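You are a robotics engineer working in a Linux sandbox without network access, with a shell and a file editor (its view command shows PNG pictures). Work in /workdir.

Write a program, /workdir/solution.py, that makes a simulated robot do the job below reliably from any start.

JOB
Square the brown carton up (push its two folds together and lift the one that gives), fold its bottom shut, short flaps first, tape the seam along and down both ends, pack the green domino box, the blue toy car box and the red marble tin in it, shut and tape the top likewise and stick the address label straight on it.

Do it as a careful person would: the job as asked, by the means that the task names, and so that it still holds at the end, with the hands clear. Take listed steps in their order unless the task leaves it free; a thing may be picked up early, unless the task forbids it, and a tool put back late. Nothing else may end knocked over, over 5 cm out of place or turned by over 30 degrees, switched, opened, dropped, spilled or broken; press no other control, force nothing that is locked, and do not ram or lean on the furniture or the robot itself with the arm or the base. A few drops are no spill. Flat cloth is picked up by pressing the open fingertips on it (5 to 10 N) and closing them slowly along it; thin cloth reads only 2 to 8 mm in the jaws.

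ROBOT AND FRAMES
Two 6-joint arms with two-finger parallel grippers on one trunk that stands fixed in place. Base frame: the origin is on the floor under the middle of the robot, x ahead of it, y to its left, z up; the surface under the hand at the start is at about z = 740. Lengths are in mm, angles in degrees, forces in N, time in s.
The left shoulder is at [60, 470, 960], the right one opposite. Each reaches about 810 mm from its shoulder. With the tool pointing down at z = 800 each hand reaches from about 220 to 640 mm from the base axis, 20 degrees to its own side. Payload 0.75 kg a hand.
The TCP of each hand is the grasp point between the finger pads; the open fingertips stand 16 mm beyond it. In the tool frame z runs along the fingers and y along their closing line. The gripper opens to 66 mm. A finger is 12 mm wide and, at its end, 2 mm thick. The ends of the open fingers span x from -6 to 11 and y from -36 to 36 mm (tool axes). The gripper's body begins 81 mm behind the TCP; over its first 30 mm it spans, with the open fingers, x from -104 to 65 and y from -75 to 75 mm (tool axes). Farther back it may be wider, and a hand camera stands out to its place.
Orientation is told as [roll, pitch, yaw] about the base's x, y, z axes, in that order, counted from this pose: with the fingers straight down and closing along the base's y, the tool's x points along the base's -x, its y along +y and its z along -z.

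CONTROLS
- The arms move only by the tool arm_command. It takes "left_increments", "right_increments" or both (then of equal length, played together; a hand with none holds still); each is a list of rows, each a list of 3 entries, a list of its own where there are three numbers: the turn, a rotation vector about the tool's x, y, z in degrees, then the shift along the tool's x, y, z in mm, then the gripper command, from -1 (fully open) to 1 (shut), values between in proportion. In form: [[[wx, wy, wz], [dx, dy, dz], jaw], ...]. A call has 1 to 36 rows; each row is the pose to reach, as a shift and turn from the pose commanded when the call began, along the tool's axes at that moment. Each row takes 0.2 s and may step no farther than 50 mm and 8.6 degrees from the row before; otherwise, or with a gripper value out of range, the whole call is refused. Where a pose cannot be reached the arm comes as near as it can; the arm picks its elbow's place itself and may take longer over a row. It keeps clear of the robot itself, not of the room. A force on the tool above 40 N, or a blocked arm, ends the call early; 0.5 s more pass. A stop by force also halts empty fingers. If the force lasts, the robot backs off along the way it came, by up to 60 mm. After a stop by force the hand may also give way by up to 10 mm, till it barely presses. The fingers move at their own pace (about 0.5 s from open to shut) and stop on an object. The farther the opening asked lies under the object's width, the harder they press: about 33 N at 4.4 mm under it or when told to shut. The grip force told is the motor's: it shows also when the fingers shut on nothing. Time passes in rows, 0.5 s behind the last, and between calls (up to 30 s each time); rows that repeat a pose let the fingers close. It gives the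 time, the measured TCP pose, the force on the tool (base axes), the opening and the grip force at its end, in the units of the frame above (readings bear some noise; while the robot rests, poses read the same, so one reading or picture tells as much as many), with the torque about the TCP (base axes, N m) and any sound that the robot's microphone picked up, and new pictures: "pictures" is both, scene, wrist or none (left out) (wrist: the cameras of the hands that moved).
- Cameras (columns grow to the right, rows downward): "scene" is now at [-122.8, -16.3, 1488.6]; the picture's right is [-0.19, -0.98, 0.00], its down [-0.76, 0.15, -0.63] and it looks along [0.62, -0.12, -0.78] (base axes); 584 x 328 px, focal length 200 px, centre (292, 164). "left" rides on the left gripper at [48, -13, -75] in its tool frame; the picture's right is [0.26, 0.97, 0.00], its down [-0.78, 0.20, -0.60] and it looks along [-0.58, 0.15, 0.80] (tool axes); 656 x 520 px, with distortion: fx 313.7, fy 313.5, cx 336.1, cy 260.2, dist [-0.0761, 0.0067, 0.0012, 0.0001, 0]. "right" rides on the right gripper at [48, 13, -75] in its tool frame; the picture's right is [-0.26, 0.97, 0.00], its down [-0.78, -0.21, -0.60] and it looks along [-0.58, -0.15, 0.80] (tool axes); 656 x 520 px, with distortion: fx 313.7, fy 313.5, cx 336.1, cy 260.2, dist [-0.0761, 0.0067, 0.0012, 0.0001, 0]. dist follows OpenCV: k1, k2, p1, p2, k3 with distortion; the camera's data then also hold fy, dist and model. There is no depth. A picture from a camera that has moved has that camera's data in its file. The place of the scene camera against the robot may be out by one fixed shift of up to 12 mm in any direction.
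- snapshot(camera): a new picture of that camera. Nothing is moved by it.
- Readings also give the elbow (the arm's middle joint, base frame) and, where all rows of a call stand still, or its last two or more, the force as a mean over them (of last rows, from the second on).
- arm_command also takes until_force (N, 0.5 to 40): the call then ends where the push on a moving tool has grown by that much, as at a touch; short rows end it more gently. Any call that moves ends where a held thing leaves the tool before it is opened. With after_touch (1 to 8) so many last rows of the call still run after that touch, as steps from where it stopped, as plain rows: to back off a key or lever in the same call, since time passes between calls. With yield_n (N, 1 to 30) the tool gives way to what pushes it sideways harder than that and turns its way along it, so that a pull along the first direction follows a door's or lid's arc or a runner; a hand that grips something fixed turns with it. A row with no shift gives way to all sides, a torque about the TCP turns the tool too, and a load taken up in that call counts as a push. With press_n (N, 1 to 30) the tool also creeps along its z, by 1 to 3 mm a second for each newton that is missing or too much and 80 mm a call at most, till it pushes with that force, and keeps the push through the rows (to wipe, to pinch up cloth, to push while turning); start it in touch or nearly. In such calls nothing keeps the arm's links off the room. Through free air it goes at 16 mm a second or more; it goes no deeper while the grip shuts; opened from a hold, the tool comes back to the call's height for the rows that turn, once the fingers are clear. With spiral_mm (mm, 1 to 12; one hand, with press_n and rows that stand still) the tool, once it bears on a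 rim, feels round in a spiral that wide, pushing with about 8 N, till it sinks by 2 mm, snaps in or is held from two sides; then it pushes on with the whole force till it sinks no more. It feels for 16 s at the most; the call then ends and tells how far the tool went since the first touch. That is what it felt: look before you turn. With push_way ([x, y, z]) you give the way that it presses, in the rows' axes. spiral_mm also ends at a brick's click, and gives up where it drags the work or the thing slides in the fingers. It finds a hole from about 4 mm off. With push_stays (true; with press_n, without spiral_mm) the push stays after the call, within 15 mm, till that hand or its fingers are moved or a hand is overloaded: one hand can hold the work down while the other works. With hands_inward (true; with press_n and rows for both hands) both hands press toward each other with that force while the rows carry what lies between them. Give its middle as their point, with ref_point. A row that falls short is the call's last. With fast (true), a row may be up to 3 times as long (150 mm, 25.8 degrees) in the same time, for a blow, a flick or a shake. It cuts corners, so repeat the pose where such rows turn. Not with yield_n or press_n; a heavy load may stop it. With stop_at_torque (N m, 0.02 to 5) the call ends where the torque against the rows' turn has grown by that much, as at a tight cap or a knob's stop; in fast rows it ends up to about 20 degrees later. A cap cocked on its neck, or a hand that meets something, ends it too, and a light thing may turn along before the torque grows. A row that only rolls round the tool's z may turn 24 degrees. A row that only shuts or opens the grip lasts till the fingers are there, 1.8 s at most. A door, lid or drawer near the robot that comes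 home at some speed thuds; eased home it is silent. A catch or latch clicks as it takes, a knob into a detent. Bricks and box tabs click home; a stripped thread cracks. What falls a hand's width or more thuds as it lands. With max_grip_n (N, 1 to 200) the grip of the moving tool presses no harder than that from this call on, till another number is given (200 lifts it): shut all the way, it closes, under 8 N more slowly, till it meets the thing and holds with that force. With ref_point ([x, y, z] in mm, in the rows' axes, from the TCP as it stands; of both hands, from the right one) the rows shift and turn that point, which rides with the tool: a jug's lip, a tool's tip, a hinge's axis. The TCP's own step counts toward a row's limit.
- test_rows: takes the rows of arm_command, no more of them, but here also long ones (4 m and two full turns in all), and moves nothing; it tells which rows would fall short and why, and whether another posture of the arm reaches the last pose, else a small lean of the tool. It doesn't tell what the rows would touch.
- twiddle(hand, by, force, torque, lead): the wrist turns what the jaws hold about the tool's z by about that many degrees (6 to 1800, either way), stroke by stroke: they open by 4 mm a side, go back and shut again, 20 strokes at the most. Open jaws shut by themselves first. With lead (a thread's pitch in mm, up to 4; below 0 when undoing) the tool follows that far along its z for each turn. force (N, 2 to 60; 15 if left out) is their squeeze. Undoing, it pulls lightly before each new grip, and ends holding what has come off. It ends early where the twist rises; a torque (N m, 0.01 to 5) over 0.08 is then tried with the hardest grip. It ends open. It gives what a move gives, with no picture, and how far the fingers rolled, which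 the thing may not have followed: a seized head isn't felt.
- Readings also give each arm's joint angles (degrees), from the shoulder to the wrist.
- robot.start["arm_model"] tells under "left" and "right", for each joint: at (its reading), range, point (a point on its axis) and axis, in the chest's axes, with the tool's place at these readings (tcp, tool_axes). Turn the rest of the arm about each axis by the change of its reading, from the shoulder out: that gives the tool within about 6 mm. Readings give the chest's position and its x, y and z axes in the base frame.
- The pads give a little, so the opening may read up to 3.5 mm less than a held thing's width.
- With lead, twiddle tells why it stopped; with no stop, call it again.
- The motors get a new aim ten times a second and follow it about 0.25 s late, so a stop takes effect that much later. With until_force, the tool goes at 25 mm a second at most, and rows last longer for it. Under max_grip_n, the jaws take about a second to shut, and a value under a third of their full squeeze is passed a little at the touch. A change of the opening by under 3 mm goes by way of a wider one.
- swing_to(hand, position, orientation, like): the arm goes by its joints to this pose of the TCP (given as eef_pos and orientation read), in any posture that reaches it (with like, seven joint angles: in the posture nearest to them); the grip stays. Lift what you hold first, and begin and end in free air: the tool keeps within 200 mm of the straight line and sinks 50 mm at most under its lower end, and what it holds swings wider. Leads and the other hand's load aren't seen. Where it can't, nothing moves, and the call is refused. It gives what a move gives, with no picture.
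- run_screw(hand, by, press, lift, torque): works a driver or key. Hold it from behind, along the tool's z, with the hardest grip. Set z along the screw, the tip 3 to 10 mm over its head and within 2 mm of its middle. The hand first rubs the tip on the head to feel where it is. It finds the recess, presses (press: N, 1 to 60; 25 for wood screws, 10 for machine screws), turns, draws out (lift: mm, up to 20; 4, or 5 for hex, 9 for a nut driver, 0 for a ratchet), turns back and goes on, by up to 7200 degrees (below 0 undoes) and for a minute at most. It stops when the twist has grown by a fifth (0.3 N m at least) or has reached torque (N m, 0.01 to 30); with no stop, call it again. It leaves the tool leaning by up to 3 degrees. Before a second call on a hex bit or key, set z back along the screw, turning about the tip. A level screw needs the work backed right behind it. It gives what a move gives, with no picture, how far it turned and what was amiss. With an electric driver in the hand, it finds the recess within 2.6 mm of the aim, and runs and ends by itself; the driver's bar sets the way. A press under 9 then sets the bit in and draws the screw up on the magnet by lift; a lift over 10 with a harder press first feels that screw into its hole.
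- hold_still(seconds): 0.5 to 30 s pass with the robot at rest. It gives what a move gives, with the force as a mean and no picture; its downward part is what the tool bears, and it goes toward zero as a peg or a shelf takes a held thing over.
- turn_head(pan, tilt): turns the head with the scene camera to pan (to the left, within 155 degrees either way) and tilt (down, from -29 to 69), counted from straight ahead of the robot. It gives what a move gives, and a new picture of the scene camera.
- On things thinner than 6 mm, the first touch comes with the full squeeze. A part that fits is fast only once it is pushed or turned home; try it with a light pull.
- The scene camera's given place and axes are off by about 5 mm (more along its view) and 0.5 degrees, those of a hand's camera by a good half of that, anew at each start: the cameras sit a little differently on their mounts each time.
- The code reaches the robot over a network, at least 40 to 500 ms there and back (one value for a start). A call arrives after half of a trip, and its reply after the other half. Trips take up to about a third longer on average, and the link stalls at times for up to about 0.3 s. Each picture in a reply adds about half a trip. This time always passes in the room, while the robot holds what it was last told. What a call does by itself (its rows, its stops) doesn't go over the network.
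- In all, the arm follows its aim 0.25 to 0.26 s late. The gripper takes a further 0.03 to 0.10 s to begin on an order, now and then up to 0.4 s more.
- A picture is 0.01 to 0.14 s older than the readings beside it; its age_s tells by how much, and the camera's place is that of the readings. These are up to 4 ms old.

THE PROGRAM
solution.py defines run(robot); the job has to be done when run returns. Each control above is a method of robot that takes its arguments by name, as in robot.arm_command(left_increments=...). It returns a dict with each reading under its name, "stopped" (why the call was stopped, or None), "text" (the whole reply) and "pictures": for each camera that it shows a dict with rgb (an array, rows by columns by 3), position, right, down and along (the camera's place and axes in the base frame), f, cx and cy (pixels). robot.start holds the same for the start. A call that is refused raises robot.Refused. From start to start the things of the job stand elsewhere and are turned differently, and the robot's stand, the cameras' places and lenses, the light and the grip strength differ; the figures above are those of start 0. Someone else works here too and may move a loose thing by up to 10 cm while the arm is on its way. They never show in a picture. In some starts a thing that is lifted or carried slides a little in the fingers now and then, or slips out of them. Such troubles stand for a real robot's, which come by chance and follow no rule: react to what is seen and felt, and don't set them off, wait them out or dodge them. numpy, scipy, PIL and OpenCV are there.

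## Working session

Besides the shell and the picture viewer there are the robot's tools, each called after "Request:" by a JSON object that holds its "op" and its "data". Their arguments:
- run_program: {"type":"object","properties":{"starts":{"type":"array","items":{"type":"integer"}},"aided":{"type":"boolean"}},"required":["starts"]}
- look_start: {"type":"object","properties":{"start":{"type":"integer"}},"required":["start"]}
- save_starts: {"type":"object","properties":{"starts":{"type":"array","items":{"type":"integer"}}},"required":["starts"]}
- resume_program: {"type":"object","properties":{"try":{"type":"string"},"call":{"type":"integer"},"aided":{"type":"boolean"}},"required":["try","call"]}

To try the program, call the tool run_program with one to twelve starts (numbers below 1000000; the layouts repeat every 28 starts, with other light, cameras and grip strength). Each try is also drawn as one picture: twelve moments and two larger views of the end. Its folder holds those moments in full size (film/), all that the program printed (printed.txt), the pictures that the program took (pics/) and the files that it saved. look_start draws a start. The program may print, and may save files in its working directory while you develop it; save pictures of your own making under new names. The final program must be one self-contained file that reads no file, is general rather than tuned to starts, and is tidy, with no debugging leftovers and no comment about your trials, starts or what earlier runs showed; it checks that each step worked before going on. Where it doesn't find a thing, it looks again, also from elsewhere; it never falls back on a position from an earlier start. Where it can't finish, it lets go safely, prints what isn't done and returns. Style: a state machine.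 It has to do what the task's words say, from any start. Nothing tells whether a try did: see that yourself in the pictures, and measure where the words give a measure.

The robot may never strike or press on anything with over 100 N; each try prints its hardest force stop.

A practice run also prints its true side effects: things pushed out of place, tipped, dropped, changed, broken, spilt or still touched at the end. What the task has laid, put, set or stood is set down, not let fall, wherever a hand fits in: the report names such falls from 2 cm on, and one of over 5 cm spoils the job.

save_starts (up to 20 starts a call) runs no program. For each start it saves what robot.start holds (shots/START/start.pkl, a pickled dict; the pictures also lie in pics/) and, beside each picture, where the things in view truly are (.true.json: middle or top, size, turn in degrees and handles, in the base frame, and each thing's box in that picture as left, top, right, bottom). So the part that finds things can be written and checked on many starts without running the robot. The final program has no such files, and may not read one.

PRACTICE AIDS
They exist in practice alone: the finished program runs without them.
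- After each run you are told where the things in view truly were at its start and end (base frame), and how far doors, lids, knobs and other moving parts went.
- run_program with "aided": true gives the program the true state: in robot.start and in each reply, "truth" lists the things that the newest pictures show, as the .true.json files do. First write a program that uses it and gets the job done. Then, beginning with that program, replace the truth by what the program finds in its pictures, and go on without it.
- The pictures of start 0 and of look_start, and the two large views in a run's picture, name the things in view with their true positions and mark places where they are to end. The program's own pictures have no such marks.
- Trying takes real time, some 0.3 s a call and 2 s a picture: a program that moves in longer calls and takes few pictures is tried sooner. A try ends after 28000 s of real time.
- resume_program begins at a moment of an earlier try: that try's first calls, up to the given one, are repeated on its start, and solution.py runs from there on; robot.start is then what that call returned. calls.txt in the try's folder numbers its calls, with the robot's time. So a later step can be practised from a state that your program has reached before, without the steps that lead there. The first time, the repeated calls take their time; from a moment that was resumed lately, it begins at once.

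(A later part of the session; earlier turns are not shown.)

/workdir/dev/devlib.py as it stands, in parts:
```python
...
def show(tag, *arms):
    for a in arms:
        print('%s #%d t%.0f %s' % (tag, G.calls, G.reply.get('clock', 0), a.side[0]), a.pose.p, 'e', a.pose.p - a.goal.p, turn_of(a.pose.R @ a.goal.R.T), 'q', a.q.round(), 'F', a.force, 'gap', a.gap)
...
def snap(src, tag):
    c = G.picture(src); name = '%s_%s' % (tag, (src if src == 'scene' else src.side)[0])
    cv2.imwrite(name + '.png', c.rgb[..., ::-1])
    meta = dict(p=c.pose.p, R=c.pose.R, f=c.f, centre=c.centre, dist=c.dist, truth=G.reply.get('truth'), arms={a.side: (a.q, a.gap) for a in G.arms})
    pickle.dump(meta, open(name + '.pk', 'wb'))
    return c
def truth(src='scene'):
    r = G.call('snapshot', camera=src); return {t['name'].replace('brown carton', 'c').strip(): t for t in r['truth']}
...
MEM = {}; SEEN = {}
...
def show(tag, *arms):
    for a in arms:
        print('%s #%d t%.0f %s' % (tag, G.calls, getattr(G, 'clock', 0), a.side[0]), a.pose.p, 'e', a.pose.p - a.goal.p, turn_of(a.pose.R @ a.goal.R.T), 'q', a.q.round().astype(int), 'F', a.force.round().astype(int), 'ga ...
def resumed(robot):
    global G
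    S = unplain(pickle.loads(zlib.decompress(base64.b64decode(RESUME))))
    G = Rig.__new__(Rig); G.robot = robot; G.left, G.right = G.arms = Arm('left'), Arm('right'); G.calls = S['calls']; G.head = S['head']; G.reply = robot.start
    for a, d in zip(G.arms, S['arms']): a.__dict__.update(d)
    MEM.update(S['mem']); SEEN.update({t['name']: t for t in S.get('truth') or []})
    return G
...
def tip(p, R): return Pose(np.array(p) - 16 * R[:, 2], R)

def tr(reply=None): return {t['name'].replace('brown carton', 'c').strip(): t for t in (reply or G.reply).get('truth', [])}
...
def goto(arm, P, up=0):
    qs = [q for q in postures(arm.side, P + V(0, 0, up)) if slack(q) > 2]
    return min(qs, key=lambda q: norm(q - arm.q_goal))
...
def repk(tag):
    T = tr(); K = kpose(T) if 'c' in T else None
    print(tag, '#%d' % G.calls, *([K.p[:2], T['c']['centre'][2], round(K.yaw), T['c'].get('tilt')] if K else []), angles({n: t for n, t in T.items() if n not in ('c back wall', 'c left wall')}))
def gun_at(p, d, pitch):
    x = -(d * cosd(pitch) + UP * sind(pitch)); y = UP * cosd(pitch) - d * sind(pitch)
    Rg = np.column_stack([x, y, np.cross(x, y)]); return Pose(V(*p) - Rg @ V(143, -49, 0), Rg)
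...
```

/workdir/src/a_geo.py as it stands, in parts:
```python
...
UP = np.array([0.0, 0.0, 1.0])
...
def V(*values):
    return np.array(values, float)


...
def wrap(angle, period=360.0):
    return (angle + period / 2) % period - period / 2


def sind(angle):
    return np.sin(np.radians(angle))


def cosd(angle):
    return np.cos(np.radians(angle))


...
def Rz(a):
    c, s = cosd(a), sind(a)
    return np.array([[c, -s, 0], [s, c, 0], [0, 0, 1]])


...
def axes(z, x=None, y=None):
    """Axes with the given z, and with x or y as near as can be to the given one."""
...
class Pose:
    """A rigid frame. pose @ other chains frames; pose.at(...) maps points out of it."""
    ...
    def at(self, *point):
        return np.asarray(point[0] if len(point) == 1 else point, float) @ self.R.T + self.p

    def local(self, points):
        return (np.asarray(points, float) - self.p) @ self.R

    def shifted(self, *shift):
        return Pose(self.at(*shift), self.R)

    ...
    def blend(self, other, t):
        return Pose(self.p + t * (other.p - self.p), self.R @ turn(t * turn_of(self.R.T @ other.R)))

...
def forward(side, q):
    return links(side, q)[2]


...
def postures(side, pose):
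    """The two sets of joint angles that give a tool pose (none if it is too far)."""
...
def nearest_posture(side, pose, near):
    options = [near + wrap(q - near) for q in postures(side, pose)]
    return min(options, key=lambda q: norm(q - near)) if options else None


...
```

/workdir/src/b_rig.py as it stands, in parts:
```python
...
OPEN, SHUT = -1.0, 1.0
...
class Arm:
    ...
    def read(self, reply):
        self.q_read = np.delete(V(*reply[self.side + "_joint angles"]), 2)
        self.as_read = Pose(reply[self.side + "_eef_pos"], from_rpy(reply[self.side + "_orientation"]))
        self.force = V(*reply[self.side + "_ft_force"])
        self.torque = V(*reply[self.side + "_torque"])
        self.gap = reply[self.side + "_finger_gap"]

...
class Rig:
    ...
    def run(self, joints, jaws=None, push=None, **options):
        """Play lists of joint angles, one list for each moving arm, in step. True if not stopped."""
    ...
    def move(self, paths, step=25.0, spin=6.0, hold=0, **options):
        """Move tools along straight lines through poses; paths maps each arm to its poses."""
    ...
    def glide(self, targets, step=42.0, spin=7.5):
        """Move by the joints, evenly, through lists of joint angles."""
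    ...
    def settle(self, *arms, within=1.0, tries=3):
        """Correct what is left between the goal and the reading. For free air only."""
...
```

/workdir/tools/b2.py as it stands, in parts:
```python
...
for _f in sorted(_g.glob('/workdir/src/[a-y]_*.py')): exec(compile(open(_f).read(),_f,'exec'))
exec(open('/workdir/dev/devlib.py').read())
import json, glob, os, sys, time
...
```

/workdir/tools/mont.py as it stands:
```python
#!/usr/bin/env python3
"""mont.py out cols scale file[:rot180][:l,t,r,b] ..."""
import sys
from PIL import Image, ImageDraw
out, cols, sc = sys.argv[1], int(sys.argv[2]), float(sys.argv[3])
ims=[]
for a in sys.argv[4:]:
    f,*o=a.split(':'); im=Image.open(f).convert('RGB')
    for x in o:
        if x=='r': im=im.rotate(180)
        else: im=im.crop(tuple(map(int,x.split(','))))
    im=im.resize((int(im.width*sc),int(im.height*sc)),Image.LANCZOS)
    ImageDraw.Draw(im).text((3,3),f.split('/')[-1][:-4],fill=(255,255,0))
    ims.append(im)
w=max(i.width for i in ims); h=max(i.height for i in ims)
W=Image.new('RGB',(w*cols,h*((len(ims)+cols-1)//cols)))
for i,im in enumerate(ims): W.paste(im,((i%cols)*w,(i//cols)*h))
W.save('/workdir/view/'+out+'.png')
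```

Request:
{"op": "resume_program", "data": {"try": "033_start7", "call": 166, "aided": true}}

```text
start 7: the program ran to its end; ended at 352 s after 11 calls; force stops 0; side effects: pc gun is still touched; picture: runs/034_start7/film.png
truly, at the start (base frame, mm): brown carton middle [426.0, -65.0, 742.0], turned -90.0 degrees; green domino box middle [370.0, 183.0, 758.0], turned 28.0 degrees; brown carton inside top [381.0, -65.0, 828.0], turned -90.0 degrees; blue toy car box middle [471.0, 357.0, 760.0], turned -71.0 degrees; red marble tin middle [294.0, -446.0, 766.0], turned -81.0 degrees; address label middle [579.0, 170.0, 815.0], turned -119.0 degrees; brown carton front bottom flap middle [332.0, -65.0, 742.0], turned to 0.0 degrees (shut 90.0, open 0.0); brown carton left bottom flap middle [336.0, -29.0, 749.0], turned to 0.0 degrees (shut 90.0, open 0.0); brown carton back bottom flap middle [332.0, -234.0, 752.0], turned to 0.0 degrees (shut 90.0, open 0.0); brown carton left wall middle [426.0, -30.0, 749.0], turned to 2.0 degrees (shut 90.0, open 0.0); brown carton back wall middle [425.0, -235.0, 752.0], turned to 178.0 degrees (shut 90.0, open 0.0); brown carton front top flap middle [520.0, -65.0, 742.0], turned to 0.0 degrees (shut 90.0, open 0.0); brown carton left top flap middle [516.0, -30.0, 749.0], turned to 0.0 degrees (shut 90.0, open 0.0); brown carton back top flap middle [519.0, -235.0, 752.0], turned to 0.0 degrees (shut 90.0, open 0.0); label feeder middle [607.0, 154.0, 777.0], turned -119.0 degrees; red tape gun middle [521.0, -446.0, 769.0], turned -10.0 degrees
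truly, at the end (base frame, mm): brown carton middle [272.0, -39.0, 876.0], turned -92.0 degrees; green domino box middle [370.0, 183.0, 758.0], turned 28.0 degrees; brown carton inside top [358.0, -43.0, 921.0], turned -92.0 degrees; blue toy car box middle [471.0, 357.0, 760.0], turned -71.0 degrees; red marble tin middle [294.0, -446.0, 766.0], turned -81.0 degrees; address label middle [579.0, 170.0, 815.0], turned -119.0 degrees; red tape gun middle [359.0, -175.0, 1111.0], turned 101.0 degrees; brown carton front bottom flap middle [272.0, -39.0, 970.0], turned to 0.3 degrees (shut 90.0, open 0.0); brown carton right bottom flap middle [356.0, -126.0, 939.0], turned to 68.9 degrees (shut 90.0, open 0.0); brown carton left bottom flap middle [361.0, 37.0, 939.0], turned to 68.0 degrees (shut 90.0, open 0.0); brown carton back bottom flap middle [444.0, -49.0, 970.0], turned to 1.4 degrees (shut 90.0, open 0.0); brown carton right wall middle [354.0, -166.0, 876.0], turned to 88.9 degrees (shut 90.0, open 0.0); brown carton back wall middle [445.0, -49.0, 876.0], turned to 91.1 degrees (shut 90.0, open 0.0); brown carton right top flap middle [354.0, -166.0, 787.0], turned to -0.0 degrees (shut 90.0, open 0.0); brown carton left top flap middle [363.0, 77.0, 787.0], turned to 0.0 degrees (shut 90.0, open 0.0); brown carton front top flap middle [273.0, -39.0, 783.0], turned to 1.1 degrees (shut 90.0, open 0.0)
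truly, parts that move: brown carton front bottom flap turns from 90 (shut) to 0 (open) degrees: 0 at the start, 0 to 0.3 on the way, 0.3 at the end; brown carton left bottom flap turns from 90 (shut) to 0 (open) degrees: 0 at the start, 0 to 68.1 on the way, 68 at the end; brown carton back bottom flap turns from 90 (shut) to 0 (open) degrees: 0 at the start, 0 to 1.4 on the way, 1.4 at the end; brown carton left wall turns from 90 (shut) to 0 (open) degrees: 2 at the start, 2 to 88.9 on the way, 88.9 at the end; brown carton back wall turns from 90 (shut) to 0 (open) degrees: 178 at the start, 91.1 to 178 on the way, 91.1 at the end; brown carton front top flap turns from 90 (shut) to 0 (open) degrees: 0 at the start, 0 to 1.1 on the way, 1.1 at the end; brown carton left top flap turns from 90 (shut) to 0 (open) degrees: 0 at the start, 0 to 0 on the way, 0 at the end; brown carton back top flap turns from 90 (shut) to 0 (open) degrees: 0 at the start, 0 to 1 on the way, 0.7 at the end
```

```bash
cd /workdir; tools/last 430; rm -f view/a.png; tools/mont.py a 2 2 $(for k in 0 1 2 3; do echo L/v${k}_l.png:176,130,496,390; done)
```

```text
19:05:55
/workdir/runs/034_start7
D 0 [  36.2   42.2   26.8   45.9   92.6 -121.6]
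D 1 [ 54.3   2.3  90.7  -3.3  33.7 -74.5]
D 2 [  52.5   17.3   56.9    1.    68.7 -102.8]
D 3 [59.9  9.4 72.8 -3.7 62.4 -7.1]
```

View /workdir/view/a.png

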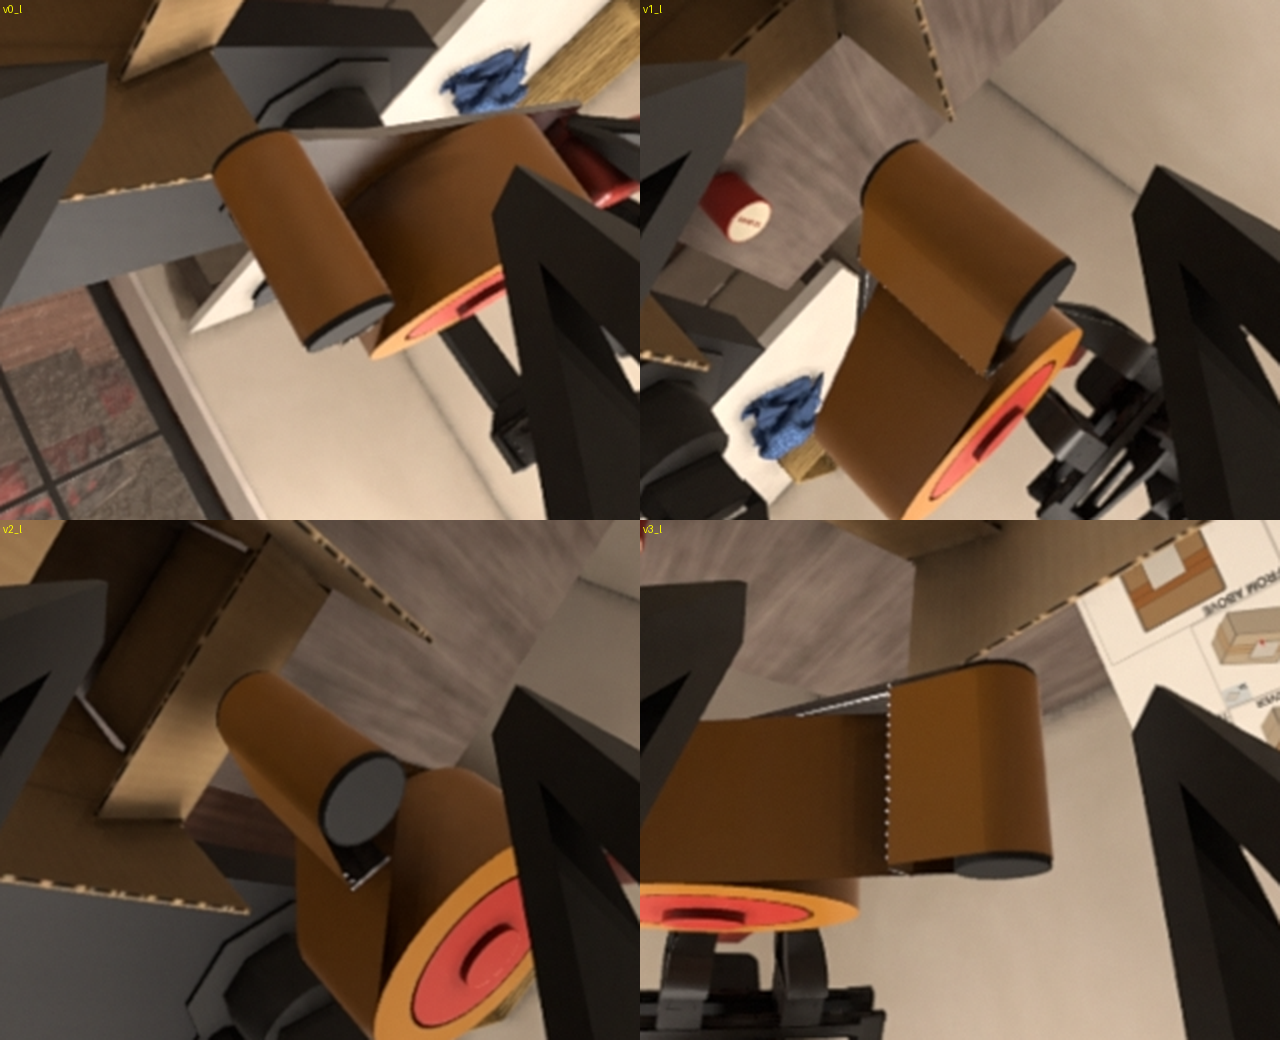

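```bash
cd /workdir; python3 - <<'E'
s=open('/workdir/tools/dry').read()
s=s.replace("def send(self","""BODY = np.array([(x, y, z) for x in (-18, 18) for y in (-78, 78) for z in (-75, -112)] + [(x, y, z) for x in (35, 62) for y in (-34, 34) for z in (-75, -110)] + [(x, y, z) for x in (-115, -58) for y in (-21, 21) for z in (-88, -155)] + [(x, y, -200) for x in (-28, 28) for y in (-28, 28)])
def clear(arm, qs):
    P = np.array([forward(arm.side, q).at(BODY) for q in qs]).reshape(-1, 3)
    st = np.hypot(np.maximum(P[:, 0] - 213, 0), np.maximum(P[:, 2] - 833, 0)).min()
    if st < 15 or P[:, 2].min() < 752: print('   !!', arm.side, 'call', ns['G'].calls, 'stand %.0f low %.0f' % (st, P[:, 2].min()))
def send(self""").replace("    for arm, r in rows.items():\n","    for arm, r in rows.items():\n        clear(arm, [x[1] for x in r])\n")
open('/workdir/tools/dry','w').write(s)
E
cat >> dev/devlib.py <<'E'
def kpose(T=None):
    T = T or tr(); c = T['c']; yaw = wrap(c['yaw'] + 60, 180) - 60
    K = Pose(V(*c['centre'][:2], 740), Rz(yaw)); other = [t for n, t in T.items() if n in ('c back wall', 'c left wall', 'c right wall')]
    s = np.sign(K.local(other[0]['centre'])[1]) if other else MEM.get('ks', 1); MEM['ks'] = s
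    return K.shifted(0, 86.75 * s, 0)
def dry(): return G.robot.__class__.__name__ == 'Fake'
E
cat > dev/e17.py <<'E'
def main(robot):
    g = resumed(robot); L, R = g.arms
    K = Pose((372.7, -54.5, 740), Rz(-89)); u = K.R[:, 0]
    def sq(s, B, out): return tip(B.at(s * (123.75 + out), 0, 153), axes(B.R @ V(-s, 0, 0), x=B.R @ V(0, -1, 0)))
    two = lambda B, out: {L: sq(-1, B, out), R: sq(1, B, out)}
    g.move(two(K, 0), step=8); g.run({L: [L.q_goal] * 3, R: [R.q_goal] * 3}, push={L: 8 * u, R: -8 * u})
    K2 = Pose((395, -100, 740), Rz(-50)); u = K2.R[:, 0]
    g.move(two(K + 12 * UP, 0), step=8)
    for t in (.25, .5, .75, 1):
        B = K.blend(K2, t) + 12 * UP; g.move(two(B, 0), push={L: 8 * B.R[:, 0], R: -8 * B.R[:, 0]})
    g.move(two(K2 - 2 * UP, 0), step=5)
    g.run({L: [L.q_goal] * 2, R: [R.q_goal] * 2}, push={L: 0 * u, R: 0 * u}); g.move(two(K2, 30), step=10)
    if dry(): K = K2
    else: truth(); K = kpose(); repk('moved')
    H = 183
    def hand(inner, tilt, roll):
        """right hand in carton frame; inner: the inner finger's tip"""
        z = V(-cosd(tilt), 0, -sind(tilt)); Rt = axes(z, x=UP) @ Rz(ROLL * roll)
        across = Rt[:, 1] * np.sign(axes(z, x=UP)[1, 1])
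        return tip(inner + V(0, 0, H) - 34 * across, Rt)
    ROLL = 1
    if hand(V(0, 0, 0), 0, 60).p[2] < H: ROLL = -1
    both = lambda *a: {R: K @ hand(*a), L: K @ Pose((0, 0, 0), Rz(180)) @ hand(*a)}
    def path(steps, **k):
        P = [both(*s) for s in steps]; return g.move({a: [p[a] for p in P] for a in g.arms}, **k)
    W0 = -30
    def short(phi, off=0):
        r = np.interp(phi, (0, 97), (55, 40))
        return V(122, W0, 0) + r * V(-sind(phi), 0, cosd(phi)) + (1.75 + off + 6 * abs(cosd(phi - 62))) * V(cosd(phi), 0, sind(phi)), 28, 0
    P = both(*short(0, 25)); g.move({L: L.goal + V(0, 0, 70), R: R.goal + V(0, 0, 70)}, jaws={L: [OPEN], R: [OPEN]})
    g.glide({a: goto(a, P[a]) for a in g.arms}); g.settle(L, R); show('D beside', L, R); snap(L, 'a'); snap(R, 'a')
    path([short(p) for p in np.linspace(0, 97, 12)], step=10); repk('short'); show('', L, R)
    p0 = short(97)[0]
    for b in (25, 50, 75):
        path([(p0, 28, x) for x in np.linspace(b - 25, b, 6)]); repk('roll %d' % b); print('   ', L.force, R.force)
    snap('scene', 'b'); snap(L, 'b'); snap(R, 'b')
    path([(p0 + V(10, 0, 6), 32, 80), (V(134, W0, 10), 42, 90)], step=8); repk('out')
    for z in (-10, -25, -40, -50):
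        path([(V(134, W0, z), 42, 90)], step=6); repk('down %d' % z); print('   ', L.force, R.force)
    snap('scene', 'c'); MEM['K'] = K
E
tools/mk e17.py 027 107; tools/dry
```

```text
027_start7
built 19:07:32
Traceback (most recent call last):
  File "solution.py", line 514, in dev_run
    try: main(robot)
         ~~~~^^^^^^^
  File "solution.py", line 557, in main
    B = K.blend(K2, t) + 12 * UP; g.move(two(B, 0), push={L: 8 * B.R[:, 0], R: -8 * B.R[:, 0]})
                                  ~~~~~~^^^^^^^^^^^^^^^^^^^^^^^^^^^^^^^^^^^^^^^^^^^^^^^^^^^^^^^
  File "solution.py", line 346, in move
    joints[arm].append(arm.solve(now[arm].blend(ahead[arm], t), joints[arm][-1] if joints[arm] else None))
                       ~~~~~~~~~^^^^^^^^^^^^^^^^^^^^^^^^^^^^^^^^^^^^^^^^^^^^^^^^^^^^^^^^^^^^^^^^^^^^^^^^^
  File "solution.py", line 251, in solve
    raise Trouble("the %s hand cannot reach %s" % (self.side, np.round(pose.p)))
Trouble: the left hand cannot reach [319.  32. 905.]
dry {'left': {'slack': 18, 'q5': 71}, 'right': {'slack': 26, 'q5': 85}} calls 112
```

```bash
cd /workdir; cat > tools/study.py <<'E'
exec(open('/workdir/tools/b2.py').read())
BODY = np.array([(x, y, z) for x in (-18, 18) for y in (-78, 78) for z in (-75, -112)] + [(x, y, z) for x in (35, 62) for y in (-34, 34) for z in (-75, -110)] + [(x, y, z) for x in (-115, -58) for y in (-21, 21) for z in (-88, -155)] + [(x, y, -200) for x in (-28, 28) for y in (-28, 28)])
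def margins(side, poses, rolls=(0,)):
    best=(-99,)
    for roll in rolls:
      ps=[P@Pose((0,0,0),Rz(roll)) for P in poses]
      dense=[a.blend(b,t) for a,b in zip(ps,ps[1:]) for t in (0,.33,.66)]+ps[-1:]
      B=np.array([P.at(BODY) for P in dense]).reshape(-1,3); st=np.hypot(np.maximum(B[:,0]-213,0),np.maximum(B[:,2]-833,0)).min()
      for q in postures(side,dense[0]):
        qs=[q]
        for P in dense[1:]:
            q=nearest_posture(side,P,q)
            if q is None: break
            qs.append(q)
        if q is None: continue
        sl=min(map(slack,qs)); s5=min(abs(q[4]) for q in qs); c=(min(sl,s5-5,st-5),sl,s5,st)
        best=max(best,c)
    return best
GRIP=tip(V(-26,-17,-24),axes(V(sind(30),0,-cosd(30)),x=V(1,0,0)))
def flaphand(inner,tilt,roll,H):
    z=V(-cosd(tilt),0,-sind(tilt)); R0=axes(z,x=UP); Rt=R0@Rz(roll)
    return tip(inner+V(0,0,H)-34*Rt[:,1]*np.sign(R0[1,1]),Rt)
sg=1 if flaphand(V(0,0,0),0,60,0).p[2]>0 else -1
def stages(K):
    out={}
    for nm,H in (('b',183),('t',97)):
        f=[flaphand(V(*p),t,sg*r,H) for p,t,r in (((150,-30,55),28,0),((84,-30,-4),28,0),((84,-30,-4),28,75),((134,-30,10),42,90),((134,-30,-50),42,90))]
        out['flapR'+nm]=margins('right',[K@p for p in f],(0,180)); out['flapL'+nm]=margins('left',[K@Pose((0,0,0),Rz(180))@p for p in f],(0,180))
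        d=-K.R[:,0]
        out['tape'+nm]=margins('right',[gun_at(K.at(u,0,H+z),d,a)@GRIP for u,z,a in ((150,-50,90),(135,15,85),(40,15,75),(-135,15,35),(-135,-50,33),(-135,-50,45))])
        out['hold'+nm]=margins('left',[tip(K.at(-70,0,H+z),axes(K.R@V(sind(30),0,-cosd(30)),x=K.R[:,0])) for z in (90,0)],(0,180))
        out['side'+nm]=max(margins('left',[tip(K.at(-20,62,H+z),axes(K.R@V(sind(45)*cosd(a),-sind(45)*sind(a),-cosd(45)),x=-UP)) for z in (30,0)],(0,180)) for a in (35,50))
    return out
if __name__=='__main__':
  for psi in (-70,-60,-50,-40,-25,0):
    res=[]
    for x in (370,395,420,445):
        for y in (-160,-130,-100,-70,-40):
            o=stages(Pose((x,y,740),Rz(psi)))
            if psi>-30: o={k:v for k,v in o.items() if 'flap' not in k}
            res.append((min(v[0] for v in o.values()),x,y,o))
    res.sort(key=lambda r:-r[0])
    for m,x,y,o in res[:2]: print(psi,x,y,' '.join('%s:%s'%(k,'/'.join('%d'%a for a in v[1:])) for k,v in o.items()))
E
time python3 tools/study.py
```

```text
-70 370 -160 flapRb:32/73/139 flapLb:40/12/112 tapeb:4/7/109 holdb:24/50/153 sideb: flapRt:36/64/85 flapLt:30/10/59 tapet:7/7/23 holdt:27/37/83 sidet:3/62/162
-70 370 -130 flapRb:36/70/139 flapLb:44/14/112 tapeb: holdb:37/46/153 sideb:12/66/208 flapRt:33/62/85 flapLt:32/12/59 tapet: holdt:32/33/83 sidet:12/57/162
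-60 420 -130 flapRb:23/84/204 flapLb:42/6/118 tapeb:19/13/109 holdb:26/49/166 sideb:10/61/228 flapRt:28/76/172 flapLt:31/4/46 tapet:13/4/23 holdt:27/36/104 sidet:11/52/188
-60 370 -160 flapRb:24/81/165 flapLb:43/3/85 tapeb:27/15/109 holdb:24/50/144 sideb:20/55/192 flapRt:33/72/123 flapLt:17/1/33 tapet:20/4/23 holdt:27/37/67 sidet:15/46/141
-50 395 -70 flapRb:19/89/216 flapLb:5/6/71 tapeb:19/16/109 holdb:45/41/145 sideb:38/41/193 flapRt:22/82/183 flapLt:18/7/25 tapet:13/6/23 holdt:38/28/70 sidet:30/34/143
-50 370 -70 flapRb:22/86/195 flapLb:11/9/70 tapeb:19/14/109 holdb:48/40/139 sideb:36/53/191 flapRt:26/78/159 flapLt:20/10/6 tapet:12/5/23 holdt:40/27/56 sidet:28/46/139
-40 395 -40 flapRb:7/102/250 flapLb:28/18/69 tapeb:27/22/109 holdb:49/42/141 sideb:42/45/191 flapRt:9/94/218 flapLt:16/18/6 tapet:20/6/23 holdt:41/29/60 sidet:34/38/140
-40 395 -100 flapRb:5/102/250 flapLb:43/22/47 tapeb:39/20/109 holdb:38/49/141 sideb:34/45/191 flapRt:13/94/218 flapLt:20/20/6 tapet:30/5/23 holdt:32/37/60 sidet:27/38/140
-25 370 -100 tapeb:53/17/109 holdb:29/60/137 sideb:44/26/151 tapet:42/12/23 holdt:28/48/51 sidet:35/18/89
-25 370 -130 tapeb:55/15/109 holdb:10/65/137 sideb:40/28/151 tapet:46/11/23 holdt:22/54/51 sidet:32/18/89
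0 370 -40 tapeb:14/4/109 holdb:23/74/137 sideb:54/27/114 tapet:21/17/23 holdt:26/63/51 sidet:43/21/37
0 370 -70 tapeb:24/2/109 holdb:-6/80/137 sideb:49/30/114 tapet:25/18/23 holdt:20/69/51 sidet:40/23/37
real	0m9.990s
user	0m10.087s
sys	0m0.092s
```

```bash
cd /workdir; cat > dev/e17.py <<'E'
def main(robot):
    g = resumed(robot); L, R = g.arms
    K = Pose((372.7, -54.5, 740), Rz(-90))
    H = 183
    def hand(inner, tilt, roll):
        """right hand in carton frame; inner: the inner finger's tip"""
        Rt = axes(V(-cosd(tilt), 0, -sind(tilt)), x=UP) @ Rz(ROLL * roll)
        return tip(inner + V(0, 0, H) + 34 * Rt[:, 1], Rt)
    ROLL = 1
    if hand(V(0, 0, 0), 0, 60).p[2] < H: ROLL = -1
    print('D', ROLL, hand(V(0, 0, 0), 0, 0).R[:, 1])
    both = lambda *a: {R: K @ hand(*a), L: K @ Pose((0, 0, 0), Rz(180)) @ hand(*a)}
    def path(steps, **k):
        P = [both(*s) for s in steps]; return g.move({a: [p[a] for p in P] for a in g.arms}, **k)
    W0 = 30
    def short(phi, off=0):
        r = np.interp(phi, (0, 97), (55, 40))
        return V(122, W0, 0) + r * V(-sind(phi), 0, cosd(phi)) + (1.75 + off + 6 * abs(cosd(phi - 62))) * V(cosd(phi), 0, sind(phi)), 28, 0
    P = both(*short(0, 25)); g.move({L: L.goal + V(0, 10, 70), R: R.goal + V(0, -10, 70)}, jaws={L: [OPEN], R: [OPEN]})
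    g.glide({a: goto(a, P[a]) for a in g.arms}); g.settle(L, R); show('D beside', L, R); snap(L, 'a'); snap(R, 'a')
    path([short(p) for p in np.linspace(0, 97, 12)], step=10); repk('short'); show('', L, R)
    p0 = short(97)[0]
    for b in (25, 50, 75):
        path([(p0, 28, x) for x in np.linspace(b - 25, b, 6)]); repk('roll %d' % b); print('   ', L.force, R.force)
    snap('scene', 'b'); snap(L, 'b'); snap(R, 'b')
    path([(p0 + V(10, 0, 6), 32, 80), (V(134, W0, 10), 42, 90)], step=8); repk('out')
    for z in (-10, -25, -40, -50):
        path([(V(134, W0, z), 42, 90)], step=6); repk('down %d' % z); print('   ', L.force, R.force)
    snap('scene', 'c'); MEM['K'] = K; show('D', L, R)
E
python3 - <<'E'
s=open('/workdir/dev/devlib.py').read()
s=s.replace("    T = tr(); K = kpose(T) if 'c' in T else None\n","    T = tr(); K = kpose(T) if 'c' in T else None\n")
open('/workdir/dev/devlib.py','w').write(s)
E
tools/mk e17.py 027 107; tools/dry
```

```text
027_start7
built 19:08:43
D -1 [0. 1. 0.]
D beside #109 t0 l [308.7 111.2 985.5] e [0. 0. 0.] [0. 0. 0.] q [ 36   1 125  85  46  65] F [0 0 0] gap 20
D beside #109 t0 r [ 436.7 -220.2  985.5] e [0. 0. 0.] [0. 0. 0.] q [ 11  14 108  70  67  65] F [0 0 0] gap 20
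         ~~~~^^^^^^^
  File "solution.py", line 573, in main
    path([(p0 + V(10, 0, 6), 32, 80), (V(134, W0, 10), 42, 90)], step=8); repk('out')
    ~~~~^^^^^^^^^^^^^^^^^^^^^^^^^^^^^^^^^^^^^^^^^^^^^^^^^^^^^^^^^^^^^^^^
  File "solution.py", line 561, in path
    P = [both(*s) for s in steps]; return g.move({a: [p[a] for p in P] for a in g.arms}, **k)
                                          ~~~~~~^^^^^^^^^^^^^^^^^^^^^^^^^^^^^^^^^^^^^^^^^^^^^
  File "solution.py", line 346, in move
    joints[arm].append(arm.solve(now[arm].blend(ahead[arm], t), joints[arm][-1] if joints[arm] else None))
                       ~~~~~~~~~^^^^^^^^^^^^^^^^^^^^^^^^^^^^^^^^^^^^^^^^^^^^^^^^^^^^^^^^^^^^^^^^^^^^^^^^^
  File "solution.py", line 251, in solve
    raise Trouble("the %s hand cannot reach %s" % (self.side, np.round(pose.p)))
Trouble: the left hand cannot reach [342.  61. 969.]
dry {'left': {'slack': 38, 'q5': 38}, 'right': {'slack': 38, 'q5': 55}} calls 118
```

```bash
cd /workdir; sed -i 's/Rz(180)) @ hand(\*a)}/Rz(180)) @ hand(*a) @ Pose((0, 0, 0), Rz(180))}/' dev/e17.py; sed -i 's/g.glide({a: goto(a, P\[a\]) for a in g.arms})/g.glide({a: postures(a.side, P[a])[0] for a in g.arms})/; s/L.goal + V(0, 10, 70), R: R.goal + V(0, -10, 70)/L.goal + V(0, 30, 90), R: R.goal + V(0, -30, 90)/' dev/e17.py; tools/mk e17.py 027 107; tools/dry
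```

```text
027_start7
built 19:08:56
D -1 [0. 1. 0.]
D beside #109 t0 l [308.7 111.2 985.5] e [0. 0. 0.] [0. 0. 0.] q [  36    1  125   85   46 -115] F [0 0 0] gap 20
D beside #109 t0 r [ 436.7 -220.2  985.5] e [0. 0. 0.] [0. 0. 0.] q [ 11  14 108  70  67  65] F [0 0 0] gap 20
D #124 t0 l [342.7  68.6 909. ] e [0. 0. 0.] [0. 0. 0.] q [ 42  17 112  69  36 -11] F [0 0 0] gap 20
D #124 t0 r [ 402.7 -177.6  909. ] e [0. 0. 0.] [0. 0. 0.] q [ 23  16 113  64  50 -21] F [0 0 0] gap 20
dry {'left': {'slack': 38, 'q5': 36}, 'right': {'slack': 36, 'q5': 50}} calls 124
```

Request:
{"op": "resume_program", "data": {"try": "027_start7", "call": 107, "aided": true}}

```text
start 7: the program ran to its end; ended at 234 s after 20 calls; force stops 1, the hardest at 40 N; side effects: carton is still touched; carton back bottom is still touched; carton right bottom is still touched; carton front bottom is still touched; picture: runs/035_start7/film.png
truly, at the start (base frame, mm): brown carton middle [426.0, -65.0, 742.0], turned -90.0 degrees; green domino box middle [370.0, 183.0, 758.0], turned 28.0 degrees; brown carton inside top [381.0, -65.0, 828.0], turned -90.0 degrees; blue toy car box middle [471.0, 357.0, 760.0], turned -71.0 degrees; red marble tin middle [294.0, -446.0, 766.0], turned -81.0 degrees; address label middle [579.0, 170.0, 815.0], turned -119.0 degrees; brown carton front bottom flap middle [332.0, -65.0, 742.0], turned to 0.0 degrees (shut 90.0, open 0.0); brown carton left bottom flap middle [336.0, -29.0, 749.0], turned to 0.0 degrees (shut 90.0, open 0.0); brown carton back bottom flap middle [332.0, -234.0, 752.0], turned to 0.0 degrees (shut 90.0, open 0.0); brown carton left wall middle [426.0, -30.0, 749.0], turned to 2.0 degrees (shut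 90.0, open 0.0); brown carton back wall middle [425.0, -235.0, 752.0], turned to 178.0 degrees (shut 90.0, open 0.0); brown carton front top flap middle [520.0, -65.0, 742.0], turned to 0.0 degrees (shut 90.0, open 0.0); brown carton left top flap middle [516.0, -30.0, 749.0], turned to 0.0 degrees (shut 90.0, open 0.0); brown carton back top flap middle [519.0, -235.0, 752.0], turned to 0.0 degrees (shut 90.0, open 0.0); label feeder middle [607.0, 154.0, 777.0], turned -119.0 degrees; red tape gun middle [521.0, -446.0, 769.0], turned -10.0 degrees
truly, at the end (base frame, mm): brown carton middle [315.0, -66.0, 876.0], turned -105.0 degrees; green domino box middle [370.0, 183.0, 758.0], turned 28.0 degrees; brown carton inside top [398.0, -89.0, 920.0], turned -105.0 degrees; blue toy car box middle [471.0, 357.0, 760.0], turned -71.0 degrees; red marble tin middle [294.0, -446.0, 766.0], turned -81.0 degrees; address label middle [579.0, 170.0, 815.0], turned -119.0 degrees; brown carton right bottom flap middle [377.0, -166.0, 912.0], turned to 104.2 degrees (shut 90.0, open 0.0); brown carton back bottom flap middle [448.0, -103.0, 952.0], turned to 54.0 degrees (shut 90.0, open 0.0); brown carton right wall middle [366.0, -207.0, 876.0], turned to 89.7 degrees (shut 90.0, open 0.0); brown carton left wall middle [431.0, 28.0, 876.0], turned to 89.7 degrees (shut 90.0, open 0.0); brown carton left bottom flap middle [419.0, -13.0, 924.0], turned to 87.4 degrees (shut 90.0, open 0.0); brown carton back wall middle [482.0, -113.0, 875.0], turned to 90.3 degrees (shut 90.0, open 0.0); brown carton front bottom flap middle [326.0, -69.0, 968.0], turned to 15.0 degrees (shut 90.0, open 0.0); brown carton left top flap middle [430.0, 28.0, 786.0], turned to 0.0 degrees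 (shut 90.0, open 0.0); brown carton right top flap middle [366.0, -207.0, 786.0], turned to -0.0 degrees (shut 90.0, open 0.0); brown carton front top flap middle [309.0, -64.0, 782.0], turned to -7.4 degrees (shut 90.0, open 0.0)
truly, parts that move: brown carton front bottom flap turns from 90 (shut) to 0 (open) degrees: 0 at the start, 0 to 30.9 on the way, 15 at the end; brown carton left bottom flap turns from 90 (shut) to 0 (open) degrees: 0 at the start, 0 to 89.8 on the way, 87.4 at the end; brown carton back bottom flap turns from 90 (shut) to 0 (open) degrees: 0 at the start, 0 to 56.1 on the way, 54 at the end; brown carton left wall turns from 90 (shut) to 0 (open) degrees: 2 at the start, 2 to 92.1 on the way, 89.7 at the end; brown carton back wall turns from 90 (shut) to 0 (open) degrees: 178 at the start, 87.9 to 178 on the way, 90.3 at the end; brown carton front top flap turns from 90 (shut) to 0 (open) degrees: 0 at the start, -7.5 to 2.3 on the way, -7.4 at the end; brown carton left top flap turns from 90 (shut) to 0 (open) degrees: 0 at the start, 0 to 0 on the way, 0 at the end; brown carton back top flap turns from 90 (shut) to 0 (open) degrees: 0 at the start, -0.1 to 4.4 on the way, 4.4 at the end
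```

```bash
cd /workdir; tools/last 430; rm -f view/a.png; tools/mont.py a 3 .75 L/b_s.png:140,0,480,230 L/c_s.png:140,0,480,230 L/a_r.png L/b_l.png L/b_r.png L/a_l.png
```

```text
19:10:31
/workdir/runs/035_start7
D -1 [0. 1. 0.]
D beside #112 t212 l [308.8 111.  988. ] e [ 0.1 -0.2  2.5] [-0.3 -0.3 -0.3] q [  36    1  125   85   46 -115] F [-4  3  1] gap 65.8
D beside #112 t212 r [ 436.3 -219.4  984.6] e [-0.4  0.8 -1. ] [-0.1 -0.2  0.2] q [ 11  14 108  70  67  65] F [ 6  2 -2] gap 66.1
short #115 [373.7 -60. ] 876.0 -88 90 bt=2 fb=1 ft=1 lb=87 rb=88 rw=91
 #115 t217 l [307.7  39.1 942. ] e [-1.  -2.   9.8] [-1.4 -0.9 -0.4] q [  46   15  118  100   39 -127] F [ 1 -1  8] gap 65.8
 #115 t217 r [ 436.5 -148.1  935.8] e [-0.2  2.   3.6] [ 0.7  0.4 -0.1] q [ 21  22 106  79  58  60] F [2 1 6] gap 66.1
roll 25 #116 [372.7 -60. ] 876.0 -88 90 bb=4 bt=2 fb=3 ft=1 lb=87 rb=87 rw=91
    [-0.9  2.   0.6] [ 1.8 -1.1  0.5]
roll 50 #117 [371.7 -63.5] 876.0 -91 90 bb=13 bt=1 fb=14 ft=1 lb=88 rb=88 rw=92
    [-8.8  8.5  6.1] [11.9 -1.6  1.6]
roll 75 #118 [368.7 -65. ] 876.0 -92 90 bb=30 fb=31 ft=2 lb=90 rb=89 rw=92
    [-10.2   5.5   3. ] [11.7 -1.6  0.3]
out #122 [374.9 -91. ] 881.0 -102 88 bb=48 fb=30 lb=86 rb=98 rw=89
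down -10 #123 [382.2 -89. ] 876.0 -104 90 bb=55 bt=1 fb=27 lb=88 rb=106 rw=90
    [-3.3  1.1  4.5] [ 2.7 -3.3  8. ]
down -25 #124 [388.8 -88.5] 876.0 -105 90 bb=56 bt=4 fb=23 lb=88 rb=108 rw=90
    [-3.6  2.   4.4] [ 3.2 -5.3 20.5]
down -40 #125 [395.8 -87.5] 876.0 -105 90 bb=56 fb=17 ft=-6 lb=88 rb=107 rw=90
    [-3.5 -0.3  5.1] [  1.3 -12.6  35.2]
  #126 stopped in row 2 (right hand): the force on the tool passed its limit at 40 N (the readings are from after the stop); the commanded pose is now the measured one
down -50 #126 [398.8 -88.5] 876.0 -105 90 bb=54 fb=15 ft=-8 lb=87 rb=105 rw=90
    [-0.6  2.   3.7] [-0.8  0.1  5.3]
D #127 t234 l [337.8  67.3 912.6] e [0. 0. 0.] [0. 0. 0.] q [ 42  16 112  69  37 -12] F [-1  2  4] gap 65.8
D #127 t234 r [ 421.  -182.6  954.3] e [0. 0. 0.] [0. 0. 0.] q [ 21  11 112  66  51 -18] F [-1  0  5] gap 65.7
```

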